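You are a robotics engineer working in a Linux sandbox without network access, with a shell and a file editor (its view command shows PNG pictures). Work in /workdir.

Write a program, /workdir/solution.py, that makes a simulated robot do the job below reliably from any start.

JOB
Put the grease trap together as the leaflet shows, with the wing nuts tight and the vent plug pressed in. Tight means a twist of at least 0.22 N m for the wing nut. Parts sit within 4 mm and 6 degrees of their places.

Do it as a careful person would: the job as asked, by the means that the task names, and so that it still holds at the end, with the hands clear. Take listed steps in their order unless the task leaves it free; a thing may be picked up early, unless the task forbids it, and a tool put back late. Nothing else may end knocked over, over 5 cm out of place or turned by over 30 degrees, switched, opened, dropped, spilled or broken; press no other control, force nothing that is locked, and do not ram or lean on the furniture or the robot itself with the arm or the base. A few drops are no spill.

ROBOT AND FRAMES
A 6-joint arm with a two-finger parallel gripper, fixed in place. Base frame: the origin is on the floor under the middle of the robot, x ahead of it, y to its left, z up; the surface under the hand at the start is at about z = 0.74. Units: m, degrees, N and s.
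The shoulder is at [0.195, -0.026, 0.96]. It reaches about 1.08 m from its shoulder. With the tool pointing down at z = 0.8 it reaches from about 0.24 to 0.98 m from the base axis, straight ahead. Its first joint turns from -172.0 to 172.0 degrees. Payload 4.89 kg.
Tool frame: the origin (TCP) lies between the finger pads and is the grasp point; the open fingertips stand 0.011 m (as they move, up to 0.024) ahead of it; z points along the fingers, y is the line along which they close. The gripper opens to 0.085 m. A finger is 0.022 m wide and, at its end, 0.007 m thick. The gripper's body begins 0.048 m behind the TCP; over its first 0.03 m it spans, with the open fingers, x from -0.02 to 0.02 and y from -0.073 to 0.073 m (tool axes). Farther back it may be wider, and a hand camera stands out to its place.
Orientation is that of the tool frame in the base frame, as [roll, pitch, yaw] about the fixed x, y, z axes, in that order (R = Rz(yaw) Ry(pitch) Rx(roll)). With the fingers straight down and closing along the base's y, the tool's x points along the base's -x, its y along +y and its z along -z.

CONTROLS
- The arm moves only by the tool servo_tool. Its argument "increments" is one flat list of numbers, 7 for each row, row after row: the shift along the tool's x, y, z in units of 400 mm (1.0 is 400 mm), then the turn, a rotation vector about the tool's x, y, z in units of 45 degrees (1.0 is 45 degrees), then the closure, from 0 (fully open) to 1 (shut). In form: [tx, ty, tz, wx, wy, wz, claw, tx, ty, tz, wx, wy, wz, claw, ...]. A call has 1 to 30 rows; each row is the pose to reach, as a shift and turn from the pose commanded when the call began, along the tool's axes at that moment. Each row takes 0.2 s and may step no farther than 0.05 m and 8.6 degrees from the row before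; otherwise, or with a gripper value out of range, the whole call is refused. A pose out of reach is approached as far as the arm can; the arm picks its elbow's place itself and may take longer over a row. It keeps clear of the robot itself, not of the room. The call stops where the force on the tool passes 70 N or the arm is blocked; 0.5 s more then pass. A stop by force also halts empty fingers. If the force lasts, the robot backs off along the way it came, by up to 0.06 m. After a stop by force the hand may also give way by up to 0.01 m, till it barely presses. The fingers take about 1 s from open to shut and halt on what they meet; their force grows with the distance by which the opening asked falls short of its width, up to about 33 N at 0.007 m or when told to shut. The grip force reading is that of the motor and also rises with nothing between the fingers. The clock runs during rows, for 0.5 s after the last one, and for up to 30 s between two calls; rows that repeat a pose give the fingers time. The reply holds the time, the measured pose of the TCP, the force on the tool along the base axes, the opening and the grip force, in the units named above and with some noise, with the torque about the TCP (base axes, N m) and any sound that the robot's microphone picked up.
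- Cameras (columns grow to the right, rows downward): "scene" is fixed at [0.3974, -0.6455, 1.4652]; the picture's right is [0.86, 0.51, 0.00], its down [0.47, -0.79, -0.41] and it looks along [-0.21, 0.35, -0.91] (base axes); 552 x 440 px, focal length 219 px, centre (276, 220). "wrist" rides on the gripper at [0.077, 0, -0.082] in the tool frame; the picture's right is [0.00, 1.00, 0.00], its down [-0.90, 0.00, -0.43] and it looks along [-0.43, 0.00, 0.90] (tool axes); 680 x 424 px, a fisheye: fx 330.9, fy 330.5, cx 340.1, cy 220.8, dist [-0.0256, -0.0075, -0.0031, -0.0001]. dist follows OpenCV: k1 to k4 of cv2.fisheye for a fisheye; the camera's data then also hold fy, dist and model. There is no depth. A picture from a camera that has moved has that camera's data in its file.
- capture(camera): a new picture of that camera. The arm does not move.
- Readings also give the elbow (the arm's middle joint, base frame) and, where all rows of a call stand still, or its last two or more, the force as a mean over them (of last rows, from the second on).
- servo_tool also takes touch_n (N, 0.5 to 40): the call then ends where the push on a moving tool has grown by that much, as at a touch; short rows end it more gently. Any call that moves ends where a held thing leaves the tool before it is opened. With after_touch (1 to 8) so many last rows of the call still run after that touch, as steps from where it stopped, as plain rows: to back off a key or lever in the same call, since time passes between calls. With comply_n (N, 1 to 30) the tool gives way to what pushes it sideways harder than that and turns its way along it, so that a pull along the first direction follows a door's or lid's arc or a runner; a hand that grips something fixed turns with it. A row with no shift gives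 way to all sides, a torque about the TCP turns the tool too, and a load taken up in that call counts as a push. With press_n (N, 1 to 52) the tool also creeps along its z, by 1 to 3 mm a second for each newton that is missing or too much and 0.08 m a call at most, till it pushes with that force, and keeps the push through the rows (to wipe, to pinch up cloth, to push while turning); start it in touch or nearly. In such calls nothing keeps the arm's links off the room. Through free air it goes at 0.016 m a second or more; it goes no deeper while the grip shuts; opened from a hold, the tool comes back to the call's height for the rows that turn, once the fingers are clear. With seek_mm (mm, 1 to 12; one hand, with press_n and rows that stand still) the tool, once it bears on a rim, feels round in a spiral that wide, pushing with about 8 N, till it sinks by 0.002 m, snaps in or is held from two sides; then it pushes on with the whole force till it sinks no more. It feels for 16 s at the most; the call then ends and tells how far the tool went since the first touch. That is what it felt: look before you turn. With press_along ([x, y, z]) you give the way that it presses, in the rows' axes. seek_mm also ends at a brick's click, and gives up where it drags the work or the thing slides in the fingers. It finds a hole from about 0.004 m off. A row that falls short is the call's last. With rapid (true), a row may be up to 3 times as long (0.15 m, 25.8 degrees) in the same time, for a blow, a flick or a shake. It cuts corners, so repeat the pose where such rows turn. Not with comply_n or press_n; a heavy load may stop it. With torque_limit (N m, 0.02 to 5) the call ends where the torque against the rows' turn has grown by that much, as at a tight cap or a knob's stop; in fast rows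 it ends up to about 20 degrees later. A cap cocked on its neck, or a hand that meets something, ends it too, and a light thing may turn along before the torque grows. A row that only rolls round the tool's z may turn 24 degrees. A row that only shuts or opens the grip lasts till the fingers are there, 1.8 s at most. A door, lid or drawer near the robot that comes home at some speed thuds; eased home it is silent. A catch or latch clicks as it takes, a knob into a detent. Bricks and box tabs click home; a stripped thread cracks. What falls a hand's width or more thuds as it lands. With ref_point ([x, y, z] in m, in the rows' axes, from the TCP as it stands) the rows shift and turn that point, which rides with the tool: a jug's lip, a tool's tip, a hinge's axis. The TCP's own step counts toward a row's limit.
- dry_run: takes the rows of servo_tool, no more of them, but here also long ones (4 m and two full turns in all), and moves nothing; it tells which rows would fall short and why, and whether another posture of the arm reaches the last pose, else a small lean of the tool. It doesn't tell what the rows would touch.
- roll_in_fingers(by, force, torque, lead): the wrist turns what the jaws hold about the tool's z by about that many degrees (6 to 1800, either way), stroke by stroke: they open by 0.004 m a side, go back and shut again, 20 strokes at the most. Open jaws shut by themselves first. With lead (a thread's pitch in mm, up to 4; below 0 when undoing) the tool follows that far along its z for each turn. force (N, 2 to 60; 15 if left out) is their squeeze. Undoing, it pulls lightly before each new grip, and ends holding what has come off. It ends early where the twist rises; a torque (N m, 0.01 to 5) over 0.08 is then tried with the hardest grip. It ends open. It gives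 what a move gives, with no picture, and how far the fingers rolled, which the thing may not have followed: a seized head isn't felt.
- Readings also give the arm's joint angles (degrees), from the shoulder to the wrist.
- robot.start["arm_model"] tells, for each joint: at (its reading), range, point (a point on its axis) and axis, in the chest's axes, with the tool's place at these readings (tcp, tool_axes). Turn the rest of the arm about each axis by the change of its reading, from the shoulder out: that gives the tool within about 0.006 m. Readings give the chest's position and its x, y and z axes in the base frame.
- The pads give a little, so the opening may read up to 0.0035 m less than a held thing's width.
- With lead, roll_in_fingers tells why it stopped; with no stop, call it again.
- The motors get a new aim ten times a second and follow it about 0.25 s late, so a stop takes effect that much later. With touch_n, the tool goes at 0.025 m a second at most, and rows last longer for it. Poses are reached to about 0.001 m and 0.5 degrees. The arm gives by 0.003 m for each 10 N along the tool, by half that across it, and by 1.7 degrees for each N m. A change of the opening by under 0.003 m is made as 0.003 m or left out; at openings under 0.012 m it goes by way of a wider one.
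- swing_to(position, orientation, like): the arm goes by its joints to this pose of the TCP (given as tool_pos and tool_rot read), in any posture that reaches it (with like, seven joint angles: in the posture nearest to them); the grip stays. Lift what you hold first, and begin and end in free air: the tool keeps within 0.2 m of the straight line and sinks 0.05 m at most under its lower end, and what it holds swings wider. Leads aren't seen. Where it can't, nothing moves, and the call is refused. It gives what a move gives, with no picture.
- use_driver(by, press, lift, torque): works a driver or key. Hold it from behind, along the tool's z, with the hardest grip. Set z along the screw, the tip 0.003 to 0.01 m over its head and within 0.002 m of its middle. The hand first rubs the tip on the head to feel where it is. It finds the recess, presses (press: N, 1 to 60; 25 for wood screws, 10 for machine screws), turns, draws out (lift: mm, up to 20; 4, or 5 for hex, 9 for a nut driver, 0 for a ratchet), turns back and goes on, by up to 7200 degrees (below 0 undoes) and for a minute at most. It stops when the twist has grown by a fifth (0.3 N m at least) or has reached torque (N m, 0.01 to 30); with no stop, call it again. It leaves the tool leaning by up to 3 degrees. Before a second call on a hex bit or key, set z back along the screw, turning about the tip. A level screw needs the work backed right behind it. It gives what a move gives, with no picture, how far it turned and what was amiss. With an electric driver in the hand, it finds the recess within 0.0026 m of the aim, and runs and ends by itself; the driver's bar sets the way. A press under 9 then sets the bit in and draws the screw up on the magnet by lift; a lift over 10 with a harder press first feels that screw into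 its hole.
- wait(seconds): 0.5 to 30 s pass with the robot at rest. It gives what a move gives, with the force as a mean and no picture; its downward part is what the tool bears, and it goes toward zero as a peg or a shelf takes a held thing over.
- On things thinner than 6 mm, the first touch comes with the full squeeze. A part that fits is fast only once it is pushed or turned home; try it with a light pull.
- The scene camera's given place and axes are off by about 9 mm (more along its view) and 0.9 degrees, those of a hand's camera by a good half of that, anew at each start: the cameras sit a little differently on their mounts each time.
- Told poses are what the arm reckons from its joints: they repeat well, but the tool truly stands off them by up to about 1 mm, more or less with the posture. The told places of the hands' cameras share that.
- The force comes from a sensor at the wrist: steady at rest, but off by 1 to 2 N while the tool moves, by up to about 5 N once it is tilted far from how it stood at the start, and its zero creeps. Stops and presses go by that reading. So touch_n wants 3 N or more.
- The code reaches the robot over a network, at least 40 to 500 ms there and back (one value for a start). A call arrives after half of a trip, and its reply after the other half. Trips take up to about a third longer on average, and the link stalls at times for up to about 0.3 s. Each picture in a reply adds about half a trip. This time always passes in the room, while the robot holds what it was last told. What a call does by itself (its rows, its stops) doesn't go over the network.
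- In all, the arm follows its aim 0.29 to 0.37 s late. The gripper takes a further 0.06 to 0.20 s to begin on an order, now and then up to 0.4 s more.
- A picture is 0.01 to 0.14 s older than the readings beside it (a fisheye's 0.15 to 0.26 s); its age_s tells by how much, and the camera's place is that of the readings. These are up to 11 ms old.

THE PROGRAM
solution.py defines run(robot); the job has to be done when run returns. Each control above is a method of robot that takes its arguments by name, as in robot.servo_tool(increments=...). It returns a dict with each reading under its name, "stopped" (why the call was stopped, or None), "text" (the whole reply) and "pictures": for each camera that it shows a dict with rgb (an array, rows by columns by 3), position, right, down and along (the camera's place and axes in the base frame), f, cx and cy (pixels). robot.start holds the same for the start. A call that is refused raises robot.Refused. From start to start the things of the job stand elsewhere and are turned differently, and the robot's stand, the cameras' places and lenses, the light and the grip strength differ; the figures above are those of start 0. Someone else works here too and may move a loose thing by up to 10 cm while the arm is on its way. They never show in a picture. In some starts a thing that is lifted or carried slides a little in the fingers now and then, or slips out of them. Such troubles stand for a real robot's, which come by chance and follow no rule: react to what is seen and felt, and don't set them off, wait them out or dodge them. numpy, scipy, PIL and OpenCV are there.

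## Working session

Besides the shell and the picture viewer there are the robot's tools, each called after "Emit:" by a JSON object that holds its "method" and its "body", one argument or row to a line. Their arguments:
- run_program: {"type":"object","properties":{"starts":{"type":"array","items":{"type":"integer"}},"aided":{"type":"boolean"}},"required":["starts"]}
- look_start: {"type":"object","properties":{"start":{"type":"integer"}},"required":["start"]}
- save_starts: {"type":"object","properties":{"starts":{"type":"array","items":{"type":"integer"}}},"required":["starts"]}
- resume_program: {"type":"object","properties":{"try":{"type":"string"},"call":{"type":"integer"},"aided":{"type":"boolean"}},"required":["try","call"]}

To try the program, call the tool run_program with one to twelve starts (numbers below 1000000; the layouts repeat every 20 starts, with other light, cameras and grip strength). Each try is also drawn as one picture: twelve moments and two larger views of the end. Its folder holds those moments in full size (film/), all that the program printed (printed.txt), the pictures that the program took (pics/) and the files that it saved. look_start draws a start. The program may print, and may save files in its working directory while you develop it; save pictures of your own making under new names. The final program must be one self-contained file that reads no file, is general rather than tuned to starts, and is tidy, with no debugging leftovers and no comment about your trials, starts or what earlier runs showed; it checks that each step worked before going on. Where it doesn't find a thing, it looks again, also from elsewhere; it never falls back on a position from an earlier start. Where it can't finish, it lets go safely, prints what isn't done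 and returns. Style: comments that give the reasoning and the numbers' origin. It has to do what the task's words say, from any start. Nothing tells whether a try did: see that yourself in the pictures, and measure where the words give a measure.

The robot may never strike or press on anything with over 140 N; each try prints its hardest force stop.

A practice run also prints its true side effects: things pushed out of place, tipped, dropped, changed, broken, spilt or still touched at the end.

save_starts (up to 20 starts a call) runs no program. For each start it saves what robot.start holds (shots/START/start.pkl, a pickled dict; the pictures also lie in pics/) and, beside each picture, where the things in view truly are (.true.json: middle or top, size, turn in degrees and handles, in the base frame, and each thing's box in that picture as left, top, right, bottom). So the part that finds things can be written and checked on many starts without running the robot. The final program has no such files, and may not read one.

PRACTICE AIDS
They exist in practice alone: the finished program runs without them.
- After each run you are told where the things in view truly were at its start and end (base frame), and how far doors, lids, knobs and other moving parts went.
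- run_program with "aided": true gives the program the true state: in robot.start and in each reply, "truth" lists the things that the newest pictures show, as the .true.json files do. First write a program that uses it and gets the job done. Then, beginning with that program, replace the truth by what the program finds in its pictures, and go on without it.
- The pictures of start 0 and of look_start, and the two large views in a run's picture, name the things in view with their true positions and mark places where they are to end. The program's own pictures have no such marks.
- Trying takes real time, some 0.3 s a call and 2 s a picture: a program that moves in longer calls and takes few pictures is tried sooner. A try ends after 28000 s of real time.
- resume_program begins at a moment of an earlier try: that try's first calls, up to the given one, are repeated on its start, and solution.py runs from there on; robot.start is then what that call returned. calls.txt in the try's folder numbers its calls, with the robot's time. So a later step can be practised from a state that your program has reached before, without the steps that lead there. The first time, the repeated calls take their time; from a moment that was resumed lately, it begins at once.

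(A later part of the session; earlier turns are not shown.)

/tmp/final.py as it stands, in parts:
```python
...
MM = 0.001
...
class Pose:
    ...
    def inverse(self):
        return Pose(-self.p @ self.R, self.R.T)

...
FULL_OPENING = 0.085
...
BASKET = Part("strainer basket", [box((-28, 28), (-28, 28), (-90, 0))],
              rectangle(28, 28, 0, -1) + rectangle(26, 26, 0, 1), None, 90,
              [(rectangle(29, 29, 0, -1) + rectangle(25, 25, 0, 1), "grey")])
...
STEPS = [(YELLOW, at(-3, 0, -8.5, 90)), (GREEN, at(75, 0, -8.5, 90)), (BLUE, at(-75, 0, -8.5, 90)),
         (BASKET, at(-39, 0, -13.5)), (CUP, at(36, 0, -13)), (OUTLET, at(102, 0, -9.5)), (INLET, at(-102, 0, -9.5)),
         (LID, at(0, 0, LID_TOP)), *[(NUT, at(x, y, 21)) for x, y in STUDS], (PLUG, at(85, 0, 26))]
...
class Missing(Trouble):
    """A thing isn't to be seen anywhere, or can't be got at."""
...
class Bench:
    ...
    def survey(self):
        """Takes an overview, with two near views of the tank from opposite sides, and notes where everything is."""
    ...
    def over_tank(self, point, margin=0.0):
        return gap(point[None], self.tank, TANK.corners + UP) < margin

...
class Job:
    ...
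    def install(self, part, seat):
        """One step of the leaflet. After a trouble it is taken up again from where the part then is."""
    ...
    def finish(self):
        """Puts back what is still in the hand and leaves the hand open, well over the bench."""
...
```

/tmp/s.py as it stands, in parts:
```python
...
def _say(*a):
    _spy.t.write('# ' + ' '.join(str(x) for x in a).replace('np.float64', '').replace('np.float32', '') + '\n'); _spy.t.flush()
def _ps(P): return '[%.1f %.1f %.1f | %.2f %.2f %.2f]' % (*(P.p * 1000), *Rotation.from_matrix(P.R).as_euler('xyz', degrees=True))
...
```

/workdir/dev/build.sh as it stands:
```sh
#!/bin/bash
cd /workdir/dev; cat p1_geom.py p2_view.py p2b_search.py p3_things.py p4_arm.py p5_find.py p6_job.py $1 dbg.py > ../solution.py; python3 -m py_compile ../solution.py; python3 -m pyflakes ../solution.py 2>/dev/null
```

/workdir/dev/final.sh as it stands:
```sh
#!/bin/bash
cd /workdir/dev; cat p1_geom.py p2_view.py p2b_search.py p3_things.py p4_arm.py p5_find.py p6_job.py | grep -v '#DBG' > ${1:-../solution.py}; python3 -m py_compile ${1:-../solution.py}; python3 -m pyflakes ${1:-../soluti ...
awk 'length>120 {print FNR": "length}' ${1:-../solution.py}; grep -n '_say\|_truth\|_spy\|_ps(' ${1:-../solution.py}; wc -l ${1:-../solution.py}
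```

Emit:
{"method": "run_program", "body": {
  "starts": [424,425,426,427,428,429,430,431,432,433,434,435]
}}

```text
start 424: the program ran to its end; ended at 1210 s after 427 calls; force stops 0; side effects: none; picture: runs/033_start424/film.png
truly, at the start (base frame, m): grease trap tank middle [0.586, -0.273, 0.806], turned -5.0 degrees; blue baffle middle [0.719, -0.481, 0.791], turned 23.0 degrees; yellow baffle middle [0.608, -0.527, 0.791], turned 23.0 degrees; green baffle middle [0.664, -0.504, 0.791], turned 23.0 degrees; strainer basket middle [0.52, -0.537, 0.789], turned -67.0 degrees; skimming cup middle [0.561, -0.634, 0.776], turned -67.0 degrees; inlet pipe middle [0.752, -0.597, 0.771], turned -67.0 degrees; outlet pipe middle [0.673, -0.63, 0.786], turned -67.0 degrees; trap lid middle [0.569, 0.14, 0.771], turned 32.0 degrees; wing nut middle [0.524, -0.072, 0.754], turned -149.0 degrees; wing nut middle [0.589, -0.013, 0.754], turned -69.0 degrees; wing nut middle [0.645, 0.008, 0.754], turned -69.0 degrees; wing nut middle [0.701, 0.03, 0.754], turned -69.0 degrees; vent plug middle [0.757, 0.052, 0.758], turned -69.0 degrees; grease trap parts tray middle [0.617, 0.083, 0.748], turned -69.0 degrees
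truly, at the end (base frame, m): grease trap tank middle [0.587, -0.273, 0.806], turned -5.0 degrees; trap lid middle [0.588, -0.272, 0.871], turned -5.0 degrees; wing nut middle [0.454, -0.212, 0.867], turned 15.0 degrees; wing nut middle [0.719, -0.333, 0.867], turned 21.0 degrees; wing nut middle [0.728, -0.238, 0.867], turned 18.0 degrees; wing nut middle [0.445, -0.308, 0.867], turned -13.0 degrees; vent plug middle [0.673, -0.279, 0.867], turned -74.0 degrees; grease trap leaflet middle [0.958, -0.239, 0.873], turned -93.0 degrees; grease trap parts tray middle [0.63, -0.567, 0.752], turned -67.0 degrees
Trouble: the fingers met something on the way down to the wing nut.
The grease trap is put together.

start 425: the program ran to its end; ended at 1139 s after 413 calls; force stops 0; side effects: none; picture: runs/033_start425/film.png
truly, at the start (base frame, m): grease trap tank middle [0.646, -0.116, 0.806], turned 173.0 degrees; blue baffle middle [0.809, -0.357, 0.791], turned -2.0 degrees; yellow baffle middle [0.689, -0.352, 0.791], turned -2.0 degrees; green baffle middle [0.749, -0.355, 0.791], turned -2.0 degrees; strainer basket middle [0.605, -0.324, 0.789], turned -92.0 degrees; skimming cup middle [0.601, -0.429, 0.776], turned -92.0 degrees; inlet pipe middle [0.79, -0.476, 0.771], turned -92.0 degrees; outlet pipe middle [0.705, -0.473, 0.786], turned -92.0 degrees; trap lid middle [0.695, 0.346, 0.771], turned 67.0 degrees; wing nut middle [0.558, 0.048, 0.751], turned -116.0 degrees; wing nut middle [0.665, 0.13, 0.754], turned -90.0 degrees; wing nut middle [0.725, 0.13, 0.754], turned -90.0 degrees; wing nut middle [0.785, 0.13, 0.754], turned -90.0 degrees; vent plug middle [0.845, 0.13, 0.758], turned -90.0 degrees
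truly, at the end (base frame, m): grease trap tank middle [0.646, -0.116, 0.806], turned 173.0 degrees; trap lid middle [0.646, -0.117, 0.871], turned 173.0 degrees; wing nut middle [0.777, -0.18, 0.867], turned 16.0 degrees; wing nut middle [0.514, -0.052, 0.867], turned 13.0 degrees; wing nut middle [0.503, -0.147, 0.867], turned 10.0 degrees; wing nut middle [0.788, -0.085, 0.867], turned 45.0 degrees; vent plug middle [0.562, -0.107, 0.867], turned -96.0 degrees; grease trap parts tray middle [0.693, -0.398, 0.752], turned -92.0 degrees; grease trap parts tray middle [0.725, 0.21, 0.748], turned -90.0 degrees
The grease trap is put together.

start 426: the program ran to its end; ended at 1106 s after 405 calls; force stops 0; side effects: none; picture: runs/033_start426/film.png
truly, at the start (base frame, m): grease trap tank middle [0.456, 0.483, 0.806], turned 40.0 degrees; blue baffle middle [0.707, 0.372, 0.791], turned 51.0 degrees; yellow baffle middle [0.631, 0.279, 0.791], turned 51.0 degrees; green baffle middle [0.669, 0.325, 0.791], turned 51.0 degrees; strainer basket middle [0.557, 0.229, 0.789], turned -39.0 degrees; skimming cup middle [0.639, 0.163, 0.776], turned -39.0 degrees; inlet pipe middle [0.79, 0.284, 0.771], turned -39.0 degrees; outlet pipe middle [0.736, 0.219, 0.786], turned -39.0 degrees; trap lid middle [0.296, 0.835, 0.768], turned 42.0 degrees; wing nut middle [0.235, 0.382, 0.751], turned -144.0 degrees; wing nut middle [0.283, 0.641, 0.754], turned -47.0 degrees; wing nut middle [0.327, 0.681, 0.754], turned -47.0 degrees; wing nut middle [0.371, 0.722, 0.754], turned -47.0 degrees; vent plug middle [0.415, 0.763, 0.758], turned -47.0 degrees; grease trap parts tray middle [0.669, 0.254, 0.752], turned -39.0 degrees
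truly, at the end (base frame, m): grease trap tank middle [0.455, 0.483, 0.806], turned 40.0 degrees; trap lid middle [0.455, 0.483, 0.871], turned 40.0 degrees; wing nut middle [0.592, 0.535, 0.867], turned -87.0 degrees; wing nut middle [0.319, 0.43, 0.867], turned -85.0 degrees; wing nut middle [0.381, 0.357, 0.867], turned -83.0 degrees; wing nut middle [0.529, 0.609, 0.867], turned -85.0 degrees; vent plug middle [0.52, 0.538, 0.867], turned -64.0 degrees; grease trap leaflet middle [0.743, 0.637, 0.873], turned -44.0 degrees; grease trap parts tray middle [0.669, 0.254, 0.752], turned -39.0 degrees; grease trap parts tray middle [0.272, 0.74, 0.748], turned -47.0 degrees
Trouble: the vent plug didn't go into its place.
The grease trap is put together.

start 427: the program ran to its end; ended at 1230 s after 411 calls; force stops 0; side effects: none; picture: runs/033_start427/film.png
truly, at the start (base frame, m): grease trap tank middle [0.656, -0.209, 0.806], turned -26.0 degrees; blue baffle middle [0.795, -0.472, 0.791], turned 11.0 degrees; yellow baffle middle [0.678, -0.495, 0.791], turned 11.0 degrees; green baffle middle [0.737, -0.484, 0.791], turned 11.0 degrees; strainer basket middle [0.59, -0.487, 0.789], turned -79.0 degrees; skimming cup middle [0.61, -0.59, 0.776], turned -79.0 degrees; inlet pipe middle [0.804, -0.592, 0.771], turned -79.0 degrees; outlet pipe middle [0.721, -0.609, 0.786], turned -79.0 degrees; trap lid middle [0.785, 0.187, 0.771], turned 19.0 degrees; wing nut middle [0.465, 0.012, 0.751], turned 29.0 degrees; vent plug middle [0.845, 0.03, 0.758], turned -90.0 degrees
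truly, at the end (base frame, m): grease trap tank middle [0.656, -0.209, 0.806], turned -26.0 degrees; trap lid middle [0.657, -0.21, 0.871], turned -26.0 degrees; wing nut middle [0.552, -0.106, 0.867], turned 28.0 degrees; wing nut middle [0.759, -0.312, 0.867], turned 29.0 degrees; wing nut middle [0.801, -0.225, 0.867], turned 34.0 degrees; wing nut middle [0.511, -0.192, 0.867], turned 30.0 degrees; vent plug middle [0.734, -0.247, 0.867], turned -104.0 degrees; grease trap leaflet middle [1.022, -0.172, 0.873], turned -91.0 degrees; grease trap parts tray middle [0.691, -0.538, 0.752], turned -79.0 degrees; grease trap parts tray middle [0.725, 0.11, 0.748], turned -90.0 degrees
The grease trap is put together.

start 428: the program ran to its end; ended at 1300 s after 418 calls; force stops 0; side effects: none; picture: runs/033_start428/film.png
truly, at the start (base frame, m): grease trap tank middle [0.638, -0.103, 0.806], turned -38.0 degrees; blue baffle middle [0.817, -0.405, 0.791], turned -4.0 degrees; yellow baffle middle [0.698, -0.396, 0.791], turned -4.0 degrees; green baffle middle [0.758, -0.4, 0.791], turned -4.0 degrees; strainer basket middle [0.615, -0.364, 0.789], turned -94.0 degrees; skimming cup middle [0.607, -0.469, 0.776], turned -94.0 degrees; inlet pipe middle [0.793, -0.523, 0.771], turned -94.0 degrees; outlet pipe middle [0.708, -0.517, 0.786], turned -94.0 degrees; trap lid middle [0.814, 0.304, 0.771], turned -5.0 degrees; wing nut middle [0.5, 0.159, 0.751], turned -143.0 degrees; wing nut middle [0.665, 0.13, 0.754], turned -90.0 degrees; wing nut middle [0.725, 0.13, 0.754], turned -90.0 degrees; wing nut middle [0.785, 0.13, 0.754], turned -90.0 degrees; vent plug middle [0.845, 0.13, 0.758], turned -90.0 degrees; grease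 trap parts tray middle [0.725, 0.21, 0.748], turned -90.0 degrees
truly, at the end (base frame, m): grease trap tank middle [0.638, -0.104, 0.806], turned -38.0 degrees; trap lid middle [0.64, -0.104, 0.871], turned -38.0 degrees; wing nut middle [0.559, 0.02, 0.867], turned -137.0 degrees; wing nut middle [0.776, -0.151, 0.867], turned 13.0 degrees; wing nut middle [0.716, -0.227, 0.867], turned 14.0 degrees; wing nut middle [0.5, -0.056, 0.867], turned -160.0 degrees; vent plug middle [0.706, -0.156, 0.867], turned -128.0 degrees; grease trap leaflet middle [1.003, -0.112, 0.873], turned -88.0 degrees; grease trap parts tray middle [0.699, -0.441, 0.752], turned -94.0 degrees
Trouble: the arm was stopped: stopped in row 5: the held thing left the tool; the commanded pose is now the measured one.
The grease trap is put together.

start 429: the program ran to its end; ended at 1175 s after 434 calls; force stops 0; side effects: none; picture: runs/033_start429/film.png
truly, at the start (base frame, m): grease trap tank middle [0.542, 0.472, 0.806], turned -111.0 degrees; blue baffle middle [0.799, 0.364, 0.791], turned 41.0 degrees; yellow baffle middle [0.709, 0.285, 0.791], turned 41.0 degrees; green baffle middle [0.754, 0.324, 0.791], turned 41.0 degrees; strainer basket middle [0.628, 0.248, 0.789], turned -49.0 degrees; skimming cup middle [0.697, 0.169, 0.776], turned -49.0 degrees; inlet pipe middle [0.867, 0.264, 0.771], turned -49.0 degrees; outlet pipe middle [0.803, 0.208, 0.786], turned -49.0 degrees; trap lid middle [0.338, 0.863, 0.771], turned 6.0 degrees; wing nut middle [0.293, 0.485, 0.751], turned 178.0 degrees; wing nut middle [0.378, 0.633, 0.754], turned -45.0 degrees; wing nut middle [0.421, 0.675, 0.754], turned -45.0 degrees; wing nut middle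 [0.463, 0.718, 0.754], turned -45.0 degrees; vent plug middle [0.505, 0.76, 0.758], turned -45.0 degrees; grease trap parts tray middle [0.742, 0.254, 0.752], turned -49.0 degrees
truly, at the end (base frame, m): grease trap tank middle [0.542, 0.472, 0.806], turned -111.0 degrees; trap lid middle [0.542, 0.471, 0.871], turned -111.0 degrees; wing nut middle [0.636, 0.583, 0.867], turned -90.0 degrees; wing nut middle [0.547, 0.618, 0.867], turned -86.0 degrees; wing nut middle [0.537, 0.326, 0.867], turned 60.0 degrees; wing nut middle [0.447, 0.36, 0.867], turned 89.0 degrees; vent plug middle [0.511, 0.392, 0.867], turned -21.0 degrees; grease trap parts tray middle [0.742, 0.254, 0.752], turned -49.0 degrees; grease trap leaflet middle [0.82, 0.644, 0.873], turned -55.0 degrees
The grease trap is put together.

start 430: the program ran to its end; ended at 1407 s after 482 calls; force stops 0; side effects: none; picture: runs/033_start430/film.png
truly, at the start (base frame, m): grease trap tank middle [0.557, 0.006, 0.806], turned 9.0 degrees; blue baffle middle [0.668, -0.232, 0.791], turned 8.0 degrees; yellow baffle middle [0.549, -0.247, 0.791], turned 8.0 degrees; green baffle middle [0.608, -0.24, 0.791], turned 8.0 degrees; strainer basket middle [0.461, -0.234, 0.789], turned -82.0 degrees; skimming cup middle [0.475, -0.338, 0.776], turned -82.0 degrees; inlet pipe middle [0.669, -0.352, 0.771], turned -82.0 degrees; outlet pipe middle [0.585, -0.364, 0.786], turned -82.0 degrees; trap lid middle [0.565, 0.389, 0.771], turned -9.0 degrees; wing nut middle [0.485, 0.188, 0.754], turned -160.0 degrees; wing nut middle [0.555, 0.234, 0.754], turned -89.0 degrees; wing nut middle [0.615, 0.236, 0.754], turned -89.0 degrees; wing nut middle [0.675, 0.237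, 0.754], turned -89.0 degrees; vent plug middle [0.735, 0.239, 0.758], turned -89.0 degrees; grease trap parts tray middle [0.56, -0.291, 0.752], turned -82.0 degrees
truly, at the end (base frame, m): grease trap tank middle [0.557, 0.005, 0.806], turned 9.0 degrees; trap lid middle [0.558, 0.004, 0.871], turned 9.0 degrees; wing nut middle [0.413, 0.032, 0.867], turned 31.0 degrees; wing nut middle [0.7, -0.021, 0.867], turned -149.0 degrees; wing nut middle [0.686, 0.073, 0.867], turned -151.0 degrees; wing nut middle [0.427, -0.063, 0.867], turned -148.0 degrees; vent plug middle [0.642, 0.017, 0.867], turned -94.0 degrees; grease trap leaflet middle [0.897, -0.055, 0.873], turned -94.0 degrees; grease trap parts tray middle [0.613, 0.318, 0.748], turned -89.0 degrees; grease trap parts tray middle [0.56, -0.291, 0.752], turned -82.0 degrees
Trouble: the green baffle has slid in the fingers.
Trouble: the arm was stopped: stopped in row 7: the held thing left the tool; the commanded pose is now the measured one.
Trouble: the wing nut sits badly between the fingers.
Trouble: the arm was stopped: stopped in row 5: the held thing left the tool; the commanded pose is now the measured one.
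Trouble: the fingers met something on the way down to the wing nut.
The grease trap is put together.

start 431: the program ran to its end; ended at 1131 s after 410 calls; force stops 0; side effects: none; picture: runs/033_start431/film.png
truly, at the start (base frame, m): grease trap tank middle [0.436, 0.476, 0.806], turned 58.0 degrees; blue baffle middle [0.716, 0.341, 0.791], turned 53.0 degrees; yellow baffle middle [0.643, 0.245, 0.791], turned 53.0 degrees; green baffle middle [0.679, 0.293, 0.791], turned 53.0 degrees; strainer basket middle [0.572, 0.193, 0.789], turned -37.0 degrees; skimming cup middle [0.655, 0.129, 0.776], turned -37.0 degrees; inlet pipe middle [0.802, 0.256, 0.771], turned -37.0 degrees; outlet pipe middle [0.751, 0.188, 0.786], turned -37.0 degrees; trap lid middle [0.134, 0.753, 0.771], turned 46.0 degrees; wing nut middle [0.189, 0.385, 0.751], turned 73.0 degrees; wing nut middle [0.272, 0.598, 0.754], turned -45.0 degrees; wing nut middle [0.315, 0.64, 0.754], turned -45.0 degrees; wing nut middle [0.357, 0.682, 0.754], turned -45.0 degrees; vent plug middle [0.399, 0.725, 0.758], turned -45.0 degrees
truly, at the end (base frame, m): grease trap tank middle [0.436, 0.475, 0.806], turned 57.0 degrees; trap lid middle [0.438, 0.474, 0.871], turned 57.0 degrees; wing nut middle [0.551, 0.565, 0.867], turned 81.0 degrees; wing nut middle [0.402, 0.333, 0.867], turned -101.0 degrees; wing nut middle [0.47, 0.617, 0.867], turned -75.0 degrees; wing nut middle [0.321, 0.385, 0.867], turned 81.0 degrees; vent plug middle [0.484, 0.546, 0.867], turned -48.0 degrees; grease trap leaflet middle [0.705, 0.651, 0.873], turned -44.0 degrees; grease trap parts tray middle [0.258, 0.697, 0.748], turned -45.0 degrees
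The grease trap is put together.

start 432: the program ran to its end; ended at 1124 s after 411 calls; force stops 0; side effects: none; picture: runs/033_start432/film.png
truly, at the start (base frame, m): grease trap tank middle [0.692, -0.055, 0.806], turned -170.0 degrees; blue baffle middle [0.81, -0.315, 0.791], turned 1.0 degrees; yellow baffle middle [0.69, -0.318, 0.791], turned 1.0 degrees; green baffle middle [0.75, -0.316, 0.791], turned 1.0 degrees; strainer basket middle [0.605, -0.295, 0.789], turned -89.0 degrees; skimming cup middle [0.607, -0.4, 0.776], turned -89.0 degrees; inlet pipe middle [0.798, -0.435, 0.771], turned -89.0 degrees; outlet pipe middle [0.713, -0.437, 0.786], turned -89.0 degrees; trap lid middle [0.783, 0.367, 0.771], turned 163.0 degrees; wing nut middle [0.611, 0.088, 0.751], turned 87.0 degrees; wing nut middle [0.68, 0.188, 0.754], turned -91.0 degrees; wing nut middle [0.74, 0.187, 0.754], turned -91.0 degrees; wing nut middle [0.8, 0.185, 0.754], turned -91.0 degrees; vent plug middle [0.86, 0.184, 0.758], turned -91.0 degrees
truly, at the end (base frame, m): grease trap tank middle [0.692, -0.055, 0.806], turned -170.0 degrees; trap lid middle [0.693, -0.056, 0.871], turned -170.0 degrees; wing nut middle [0.836, -0.079, 0.867], turned -152.0 degrees; wing nut middle [0.564, -0.127, 0.867], turned -149.0 degrees; wing nut middle [0.819, 0.016, 0.867], turned -148.0 degrees; wing nut middle [0.547, -0.032, 0.867], turned -147.0 degrees; vent plug middle [0.61, -0.07, 0.867], turned -82.0 degrees; grease trap parts tray middle [0.696, -0.363, 0.752], turned -89.0 degrees
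The grease trap is put together.

start 433: the program ran to its end; ended at 1073 s after 404 calls; force stops 0; side effects: none; picture: runs/033_start433/film.png
truly, at the start (base frame, m): grease trap tank middle [0.623, -0.427, 0.806], turned -48.0 degrees; blue baffle middle [0.496, -0.659, 0.791], turned -26.0 degrees; yellow baffle middle [0.388, -0.607, 0.791], turned -26.0 degrees; green baffle middle [0.442, -0.633, 0.791], turned -26.0 degrees; strainer basket middle [0.322, -0.548, 0.789], turned -116.0 degrees; skimming cup middle [0.277, -0.643, 0.776], turned -116.0 degrees; inlet pipe middle [0.431, -0.761, 0.771], turned -116.0 degrees; outlet pipe middle [0.355, -0.724, 0.786], turned -116.0 degrees; trap lid middle [0.897, -0.116, 0.771], turned -23.0 degrees; wing nut middle [0.6, -0.217, 0.751], turned 61.0 degrees; wing nut middle [0.765, -0.22, 0.754], turned -130.0 degrees; wing nut middle [0.811, -0.259, 0.754], turned -130.0 degrees
truly, at the end (base frame, m): grease trap tank middle [0.623, -0.426, 0.806], turned -48.0 degrees; trap lid middle [0.624, -0.426, 0.871], turned -48.0 degrees; wing nut middle [0.566, -0.292, 0.867], turned -173.0 degrees; wing nut middle [0.681, -0.561, 0.867], turned -176.0 degrees; wing nut middle [0.752, -0.496, 0.867], turned -174.0 degrees; wing nut middle [0.495, -0.356, 0.867], turned -172.0 degrees; vent plug middle [0.681, -0.489, 0.867], turned -148.0 degrees; grease trap leaflet middle [0.875, -0.607, 0.873], turned -136.0 degrees; grease trap parts tray middle [0.862, -0.198, 0.748], turned -130.0 degrees; grease trap parts tray middle [0.373, -0.65, 0.752], turned -116.0 degrees
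The grease trap is put together.

start 434: the program ran to its end; ended at 1235 s after 418 calls; force stops 0; side effects: none; picture: runs/033_start434/film.png
truly, at the start (base frame, m): grease trap tank middle [0.556, -0.512, 0.806], turned -68.0 degrees; blue baffle middle [0.447, -0.776, 0.791], turned -41.0 degrees; yellow baffle middle [0.356, -0.698, 0.791], turned -41.0 degrees; green baffle middle [0.401, -0.737, 0.791], turned -41.0 degrees; strainer basket middle [0.307, -0.624, 0.789], turned -131.0 degrees; skimming cup middle [0.239, -0.703, 0.776], turned -131.0 degrees; inlet pipe middle [0.357, -0.857, 0.771], turned -131.0 degrees; outlet pipe middle [0.293, -0.802, 0.786], turned -131.0 degrees; trap lid middle [0.915, -0.23, 0.771], turned -134.0 degrees; wing nut middle [0.704, -0.308, 0.754], turned -135.0 degrees; wing nut middle [0.746, -0.35, 0.754], turned -135.0 degrees; wing nut middle [0.788, -0.393, 0.754], turned -135.0 degrees; vent plug middle [0.831, -0.435, 0.758], turned -135.0 degrees
truly, at the end (base frame, m): grease trap tank middle [0.555, -0.512, 0.806], turned -67.0 degrees; trap lid middle [0.555, -0.514, 0.871], turned -67.0 degrees; wing nut middle [0.546, -0.366, 0.867], turned -15.0 degrees; wing nut middle [0.564, -0.658, 0.867], turned 166.0 degrees; wing nut middle [0.652, -0.621, 0.867], turned 166.0 degrees; wing nut middle [0.457, -0.403, 0.867], turned 167.0 degrees; vent plug middle [0.587, -0.592, 0.867], turned -157.0 degrees; grease trap leaflet middle [0.833, -0.659, 0.873], turned -135.0 degrees; grease trap parts tray middle [0.33, -0.735, 0.752], turned -131.0 degrees
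Trouble: the arm was stopped: stopped in row 5: the held thing left the tool; the commanded pose is now the measured one.
The grease trap is put together.

start 435: the program ran to its end; ended at 1203 s after 420 calls; force stops 0; side effects: none; picture: runs/033_start435/film.png
truly, at the start (base frame, m): grease trap tank middle [0.543, 0.062, 0.806], turned 5.0 degrees; blue baffle middle [0.689, -0.251, 0.791], turned 2.0 degrees; yellow baffle middle [0.569, -0.255, 0.791], turned 2.0 degrees; green baffle middle [0.629, -0.253, 0.791], turned 2.0 degrees; strainer basket middle [0.484, -0.232, 0.789], turned -88.0 degrees; skimming cup middle [0.487, -0.337, 0.776], turned -88.0 degrees; inlet pipe middle [0.678, -0.371, 0.771], turned -88.0 degrees; outlet pipe middle [0.593, -0.374, 0.786], turned -88.0 degrees; trap lid middle [0.674, 0.472, 0.771], turned -170.0 degrees; wing nut middle [0.503, 0.179, 0.751], turned -14.0 degrees; wing nut middle [0.554, 0.29, 0.754], turned -85.0 degrees; wing nut middle [0.614, 0.295, 0.754], turned -85.0 degrees; wing nut middle [0.674, 0.3, 0.754], turned -85.0 degrees; vent plug middle [0.734, 0.305, 0.758], turned -85.0 degrees; grease trap parts tray middle [0.607, 0.375, 0.748], turned -85.0 degrees
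truly, at the end (base frame, m): grease trap tank middle [0.542, 0.063, 0.806], turned 5.0 degrees; trap lid middle [0.544, 0.064, 0.871], turned 5.0 degrees; wing nut middle [0.401, 0.1, 0.867], turned 51.0 degrees; wing nut middle [0.408, 0.004, 0.867], turned -150.0 degrees; wing nut middle [0.676, 0.122, 0.867], turned -124.0 degrees; wing nut middle [0.684, 0.026, 0.867], turned -157.0 degrees; vent plug middle [0.628, 0.071, 0.867], turned -96.0 degrees; grease trap leaflet middle [0.894, -0.049, 0.873], turned -97.0 degrees; grease trap parts tray middle [0.607, 0.375, 0.748], turned -85.0 degrees
The grease trap is put together.
```

```bash
cd /workdir/runs; ls -d 033*; sed -n '/plan vent plug/,$p' 033_start426/calls.log | grep -v "matches\|^# plan" | cut -c1-250 | tail -42
```

```text
033_start424
033_start425
033_start426
033_start427
033_start428
033_start429
033_start430
033_start431
033_start432
033_start433
033_start434
033_start435
379 t1049.2 r2  p[0.4135, 0.7614, 0.7837] [-180.0, -0.2, -120.1] F[0.1, 0.24, 0.7] M0.01 w0.024 g21.6 j-4.0 
380 capture wrist real2273 
#   in hand 0.56 43
# gripped [0.0 0.4 -0.1 | -0.00 0.00 -0.00] 0.56
381 t1051.5 r7  p[0.4137, 0.7616, 0.8039] [179.9, -0.2, -120.1] F[0.16, 0.07, -0.16] M0.02 w0.024 g21.7 j-4.0 
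382 t1055.7 r17  p[0.5198, 0.5365, 0.9441] [-179.7, -0.3, -139.6] F[0.33, 0.1, 0.08] M0.03 w0.024 g22.0 j-1.9 
383 capture wrist real2282 
#   in hand 0.7 43
# slide [0.0 0.3 0.3 | 0.00 0.00 0.00]
# follow False [-1.0 0.4 0.0 | 0.00 0.00 0.17] 0.61 79 ('[32.7 -124.9 0.0 | 0.00 0.00 -80.01]', (0.32), 140)
384 t1057.9 r5  p[0.5191, 0.5369, 0.9434] [-179.7, -0.3, -139.6] F[0.34, 0.38, 0.4] M0.02 w0.024 g21.7 j-1.8 
385 t1059.8 r3 {'touch_n': 5} p[0.5188, 0.5364, 0.9148] [-179.7, -0.3, -139.6] F[0.7, 0.2, 0.4] M0.02 w0.024 g21.4 j-1.8 
386 t1061.1 r3  p[0.5188, 0.5363, 0.9147] [-179.7, -0.3, -139.6] F[0.51, 0.21, 0.32] M0.02 w0.024 g22.3 j-1.8 
387 t1062.4 r3  p[0.5188, 0.5363, 0.9147] [-179.7, -0.3, -139.6] F[0.48, 0.17, 0.25] M0.02 w0.024 g21.6 j-1.8 
388 t1064.7 r10 {'touch_n': 5} p[0.5188, 0.5371, 0.899] [-179.9, -0.2, -139.5] F[0.5, 1.2, -1.8] M0.03 w0.024 g21.4 j-1.8 stopped in row 8: TOUCH
# down 0 [0.3 0.5 5.5 | -0.10 -0.02 -0.01]
389 t1072.6 r8 {'press_n': 28, 'press_along': '', 'seek_mm': 5} p[0.5173, 0.5354, 0.8966] [179.8, 1.7, -139.6] F[0.34, 0.94, 8.34] M0.03 w0.0236 g22.2 j-2.0 the tool went since the first touch: [-0.0014, -0.0015, -0.0015] | stopped in row 8: it sank 
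# sought [-1.5 0.3 3.1 | 0.20 -1.92 -0.12]
# TROUBLE the vent plug didn't go into its place
390 t1075.7 r12  p[0.5177, 0.5355, 1.0001] [179.8, 1.7, -139.6] F[0.3, 0.2, -0.3] M0.01 w0.0236 g22.3 j-2.0 
391 t1077.8 r7  p[0.5194, 0.537, 0.9436] [179.9, 0.0, -139.6] F[0.06, 0.23, 0.43] M0.02 w0.0236 g22.2 j-1.9 
392 capture wrist real2343 
#   in hand 0.51 43
# slide [-0.0 0.6 0.9 | -0.00 0.00 0.00]
# follow False [-0.1 -0.0 0.0 | 0.00 0.00 0.00] 0.65 80 ('[32.3 -125.6 0.0 | 0.00 0.00 -79.66]', (0.31), 136)
393 t1080.0 r5  p[0.5192, 0.5359, 0.9425] [-179.8, -0.5, -139.6] F[0.24, 0.29, 0.4] M0.01 w0.0236 g22.1 j-1.9 
394 t1081.9 r3 {'touch_n': 5} p[0.5194, 0.5361, 0.9134] [-179.8, -0.5, -139.6] F[0.1, 0.3, 0.2] M0.02 w0.0236 g21.8 j-1.9 
395 t1083.2 r3  p[0.5195, 0.5362, 0.9137] [-179.8, -0.5, -139.6] F[0.3, 0.06, 0.32] M0.02 w0.0236 g22.1 j-1.9 
396 t1084.5 r3  p[0.5194, 0.5361, 0.9137] [179.9, 0.0, -139.1] F[0.09, 0.02, 0.25] M0.03 w0.0236 g21.8 j-2.5 
397 t1086.6 r10 {'touch_n': 5} p[0.5184, 0.5363, 0.9017] [179.9, -0.1, -139.1] F[-0.2, 0.6, 0.1] M0.01 w0.0236 g21.6 j-2.4 stopped in row 7: TOUCH
# down 0 [-0.4 0.8 9.0 | 0.10 -0.12 0.38]
398 t1092.6 r8 {'press_n': 28, 'press_along': '', 'seek_mm': 5} p[0.519, 0.5374, 0.8812] [-179.9, 1.4, -140.0] F[-0.89, 0.25, 16.57] M0.03 w0.0236 g21.7 j-1.5 the tool went since the first touch: [0.0003, 0.0009, -0.0182] | heard: snap | stopped in r
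# sought [1.1 1.2 -11.5 | -0.10 -1.62 -0.52]
399 t1094.2 r2  p[0.519, 0.5374, 0.8812] [-179.9, 1.4, -140.0] F[0.16, 0.27, 0.56] M0.04 w0.0448 g0.0 j-1.5 
400 t1096.9 r6  p[0.5187, 0.5364, 0.9183] [-179.9, -0.1, -139.5] F[0.31, -0.09, 0.48] M0.01 w0.0149 g0.1 j-2.0 
401 t1099.7 r12 {'touch_n': 5} p[0.5189, 0.5366, 0.9031] [-179.9, -0.1, -139.5] F[0.5, 0.2, 1.1] M0.03 w0.0149 g0.0 j-2.0 stopped in row 11: TOUCH
402 t1102.0 r8 {'press_n': 28, 'press_along': ''} p[0.5186, 0.5369, 0.9026] [180.0, 0.3, -139.5] F[-3.9, -3.7, 23.32] M0.03 w0.0156 g1.5 j-2.0 
# feel vent plug -0.7
403 t1103.0 r1  p[0.5186, 0.5369, 0.9047] [-179.9, -0.1, -139.5] F[0.3, -0.1, 0.8] M0.0 w0.0149 g0.1 j-1.9 
404 t1106.3 r8  p[0.5182, 0.5366, 1.0072] [-179.9, 0.3, -139.5] F[0.16, 0.3, 0.25] M0.02 w0.0853 g0.1 j-1.9 
405 capture wrist real2411 
# END []
```

```bash
cd /workdir/runs; for d in 033_start*; do echo "$d plug $(grep 'feel vent' $d/calls.log | awk '{print $NF}' | tr '\n' ' ') snaps $(grep -c snap $d/calls.log) tight $(grep '^# tight' $d/calls.log | awk '{print $3}' | tr '\n' ' ') bound $(grep '^# bound' $d/calls.log | awk '{print $3}' | tr '\n' ' ') feel $(grep '^# feel' $d/calls.log | grep -v vent | awk '{print $NF}' | tr '\n' ' ')"; done; for d in 033_start*; do awk -v d=$d '/^# plan/{p=$3" "$4} /^# aside/{print d, p, substr($0,1,75)} /^# TROUBLE/{print d, p, substr($0,1,100)}' $d/calls.log; done | cut -c1-150; grep -h "heard" 033_start*/calls.log | grep -o "heard: [a-z ,]*" | sort | uniq -c
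```

```text
033_start424 plug -0.7  snaps 1 tight 0.340 0.340 0.330 0.320  bound 2182 2181 2184 2181  feel 0.1 -0.1 0.0 0.5 0.0 0.4 0.2 0.1 
033_start425 plug -0.7  snaps 1 tight 0.470 0.410 0.350 0.330  bound 2181 2166 2177 2179  feel 0.0 -0.1 -0.2 0.4 0.0 0.4 0.4 0.1 
033_start426 plug -0.7  snaps 1 tight 0.330 0.360 0.330 0.360  bound 2179 2171 2186 2182  feel 0.1 0.1 0.2 0.6 0.3 0.3 0.1 0.3 
033_start427 plug -1.2  snaps 1 tight 0.320 0.350 0.350 0.390  bound 2176 2177 2190 2195  feel 0.0 -0.4 -0.1 0.1 -0.6 0.1 0.1 0.2 
033_start428 plug -0.6  snaps 1 tight 0.340 0.340 0.320 0.330  bound 2169 2203 2193 2185  feel 0.2 0.0 0.1 0.6 0.2 0.5 0.6 0.3 
033_start429 plug -1.0  snaps 1 tight 0.360 0.330 0.360 0.330  bound 2175 2169 2178 2181  feel 0.0 -0.1 -0.1 0.3 -0.2 0.3 0.3 0.1 
033_start430 plug -1.0  snaps 1 tight 0.320 0.430 0.350 0.400  bound 2181 2169 2183 2180  feel -0.1 -0.3 -0.2 0.4 -0.2 0.2 0.2 -0.1 
033_start431 plug -0.8  snaps 1 tight 0.350 0.380 0.340 0.340  bound 2186 2180 2187 2188  feel -0.1 -0.2 -0.1 0.4 -0.1 0.2 0.3 0.0 
033_start432 plug -0.6  snaps 1 tight 0.400 0.350 0.350 0.350  bound 2185 2171 2189 2184  feel 0.0 0.1 0.1 0.4 0.0 0.2 0.3 0.4 
033_start433 plug -1.0  snaps 1 tight 0.330 0.350 0.340 0.360  bound 2176 2172 2188 2181  feel -0.2 -0.3 -0.1 0.4 -0.2 -0.0 0.1 0.0 
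033_start434 plug -1.2  snaps 1 tight 0.380 0.410 0.320 0.360  bound 2174 2171 2187 2186  feel -0.3 -0.5 -0.3 0.3 -0.5 -0.0 0.1 -0.1 
033_start435 plug -0.6  snaps 1 tight 0.320 0.420 0.440 0.380  bound 2181 2167 2182 2185  feel 0.2 0.3 0.3 0.5 0.0 0.8 0.5 0.5 
033_start424 wing nut # TROUBLE the fingers met something on the way down to the wing nut
033_start424 wing nut # aside cost 4.0  [526.1 -70.8 755.7 | 0.00 0.00 31.83] [515.0 -77.7 782.1 
033_start426 vent plug # TROUBLE the vent plug didn't go into its place
033_start428 lid cost # TROUBLE the arm was stopped: stopped in row 5: the held thing left the tool; the commanded pose is
033_start430 green baffle # TROUBLE the green baffle has slid in the fingers
033_start430 lid cost # TROUBLE the arm was stopped: stopped in row 7: the held thing left the tool; the commanded pose is
033_start430 wing nut # TROUBLE the wing nut sits badly between the fingers
033_start430 wing nut # aside cost 4.1  [484.9 189.4 756.2 | 0.00 0.00 18.58] [502.8 195.5 783.5 
033_start430 wing nut # TROUBLE the arm was stopped: stopped in row 5: the held thing left the tool; the commanded pose is
033_start430 wing nut # TROUBLE the fingers met something on the way down to the wing nut
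033_start430 wing nut # aside cost 6.4  [503.2 194.4 756.0 | 0.00 0.00 23.46] [491.3 189.2 782.3 
033_start434 wing nut # TROUBLE the arm was stopped: stopped in row 5: the held thing left the tool; the commanded pose is
033_start435 wing nut # aside cost 5.4  [502.6 179.4 750.9 | 0.00 0.00 165.99] [501.1 184.6 765.9
      1 heard: snap
     11 heard: snap 
```

```bash
cd /workdir/dev; cat x8.py; ./final.sh /tmp/final.py; cp /tmp/final.py old/final_033.py
```

```text
# practice only: lets go of each small part once on its way, and lets the program recover
def run(robot):
    rng = np.random.default_rng(int(abs(robot.start['pictures']['wrist']['rgb'].sum()) % 100000))
    job = Job(robot); arm, bench = job.arm, job.bench
    send, carry = arm.send, job.carry
    job.start_nut = job.screw_down = lambda seat: None
    job.tighten = lambda: None
    bench.survey()
    for part, seat in STEPS:
        u = rng.uniform(0.2, 0.4) if rng.random() < 0.5 else rng.uniform(0.4, 1.1)
        def spy(poses, claws=None, **options):
            arm.send = send
            k = min(int(u * (len(poses) - 3)), len(poses) - 4); o = 1 - min(FULL_OPENING, part.width + 6 * MM) / FULL_OPENING
            ps = poses[:k + 4]
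            send(ps + ps[-1:] * 2, [1] * k + [o] * 6); send(ps[-1:] * 2, [1, 1])
            _say('DROP', part.name, '%.2f' % u, _ps(bench.tank.inverse() * poses[k] * job.held))
            return 'the held thing left the tool'
        def armed(*a):
            job.carry = carry; arm.send = spy; carry(*a)
        if part not in BAFFLES and part is not LID: job.carry = armed
        try:
            job.install(part, seat); _say('DONE', part.name)
        except Trouble as e:
            if job.part: _say('FAILED held', part.name, e); break
            seen = {}
            for a in (0.03, 0.2, 0), (0.03, -0.2, 0), (0.03, 0, 90):
                bench.look_over(*a)
                for t in _spy.truth or []:
                    if part.name in t['name']: seen[tuple(t['centre'])] = (_ps(bench.tank.inverse() * Pose(t['centre']))[:22], t['centre'], t['tilt'])
            _say('FAILED', part.name, e, list(seen.values()))
            if part is LID or part in BAFFLES: break
    job.finish()
1800 /tmp/final.py
```

```bash
cd /workdir/dev; cat > x11.py <<'E'

# practice only: lets go of the basket twice on its way (beside the tank), and lets the program recover
def run(robot):
    rng = np.random.default_rng(int(abs(robot.start['pictures']['wrist']['rgb'].sum()) % 100000))
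    job = Job(robot); arm, bench = job.arm, job.bench
    send, carry = arm.send, job.carry
    bench.survey()
    look_over = bench.look_over; budget = [10]
    def bounded(*a):
        budget[0] -= 1
        if budget[0] < 0: raise Missing('search budget')
        return look_over(*a)
    bench.look_over = bounded
    drops = [2]
    for part, seat in STEPS[:4]:
        def spy(poses, claws=None, **options):
            arm.send = send
            free = [k for k in range(2, len(poses) - 4) if not bench.over_tank((poses[k + 2] * job.held).p, 0.045)] or [2]
            k = int(rng.choice(free)); o = 1 - min(FULL_OPENING, part.width + 6 * MM) / FULL_OPENING
            ps = poses[:k + 4]
            send(ps + ps[-1:] * 2, [1] * k + [o] * 6); send(ps[-1:] * 2, [1, 1])
            _say('DROP', part.name, k, len(poses), _ps(bench.tank.inverse() * poses[k] * job.held))
            drops[0] -= 1
            if drops[0]: job.carry = armed
            return 'the held thing left the tool'
        def armed(*a):
            job.carry = carry; arm.send = spy; carry(*a)
        if part is BASKET: job.carry = armed
        try:
            job.install(part, seat); _say('DONE', part.name); print('DONE', part.name)
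        except Trouble as e:
            _say('FAILED', part.name, e); print('FAILED', part.name, e); break
    job.finish()
E
./build.sh x11.py
```

```text
(no output)
```

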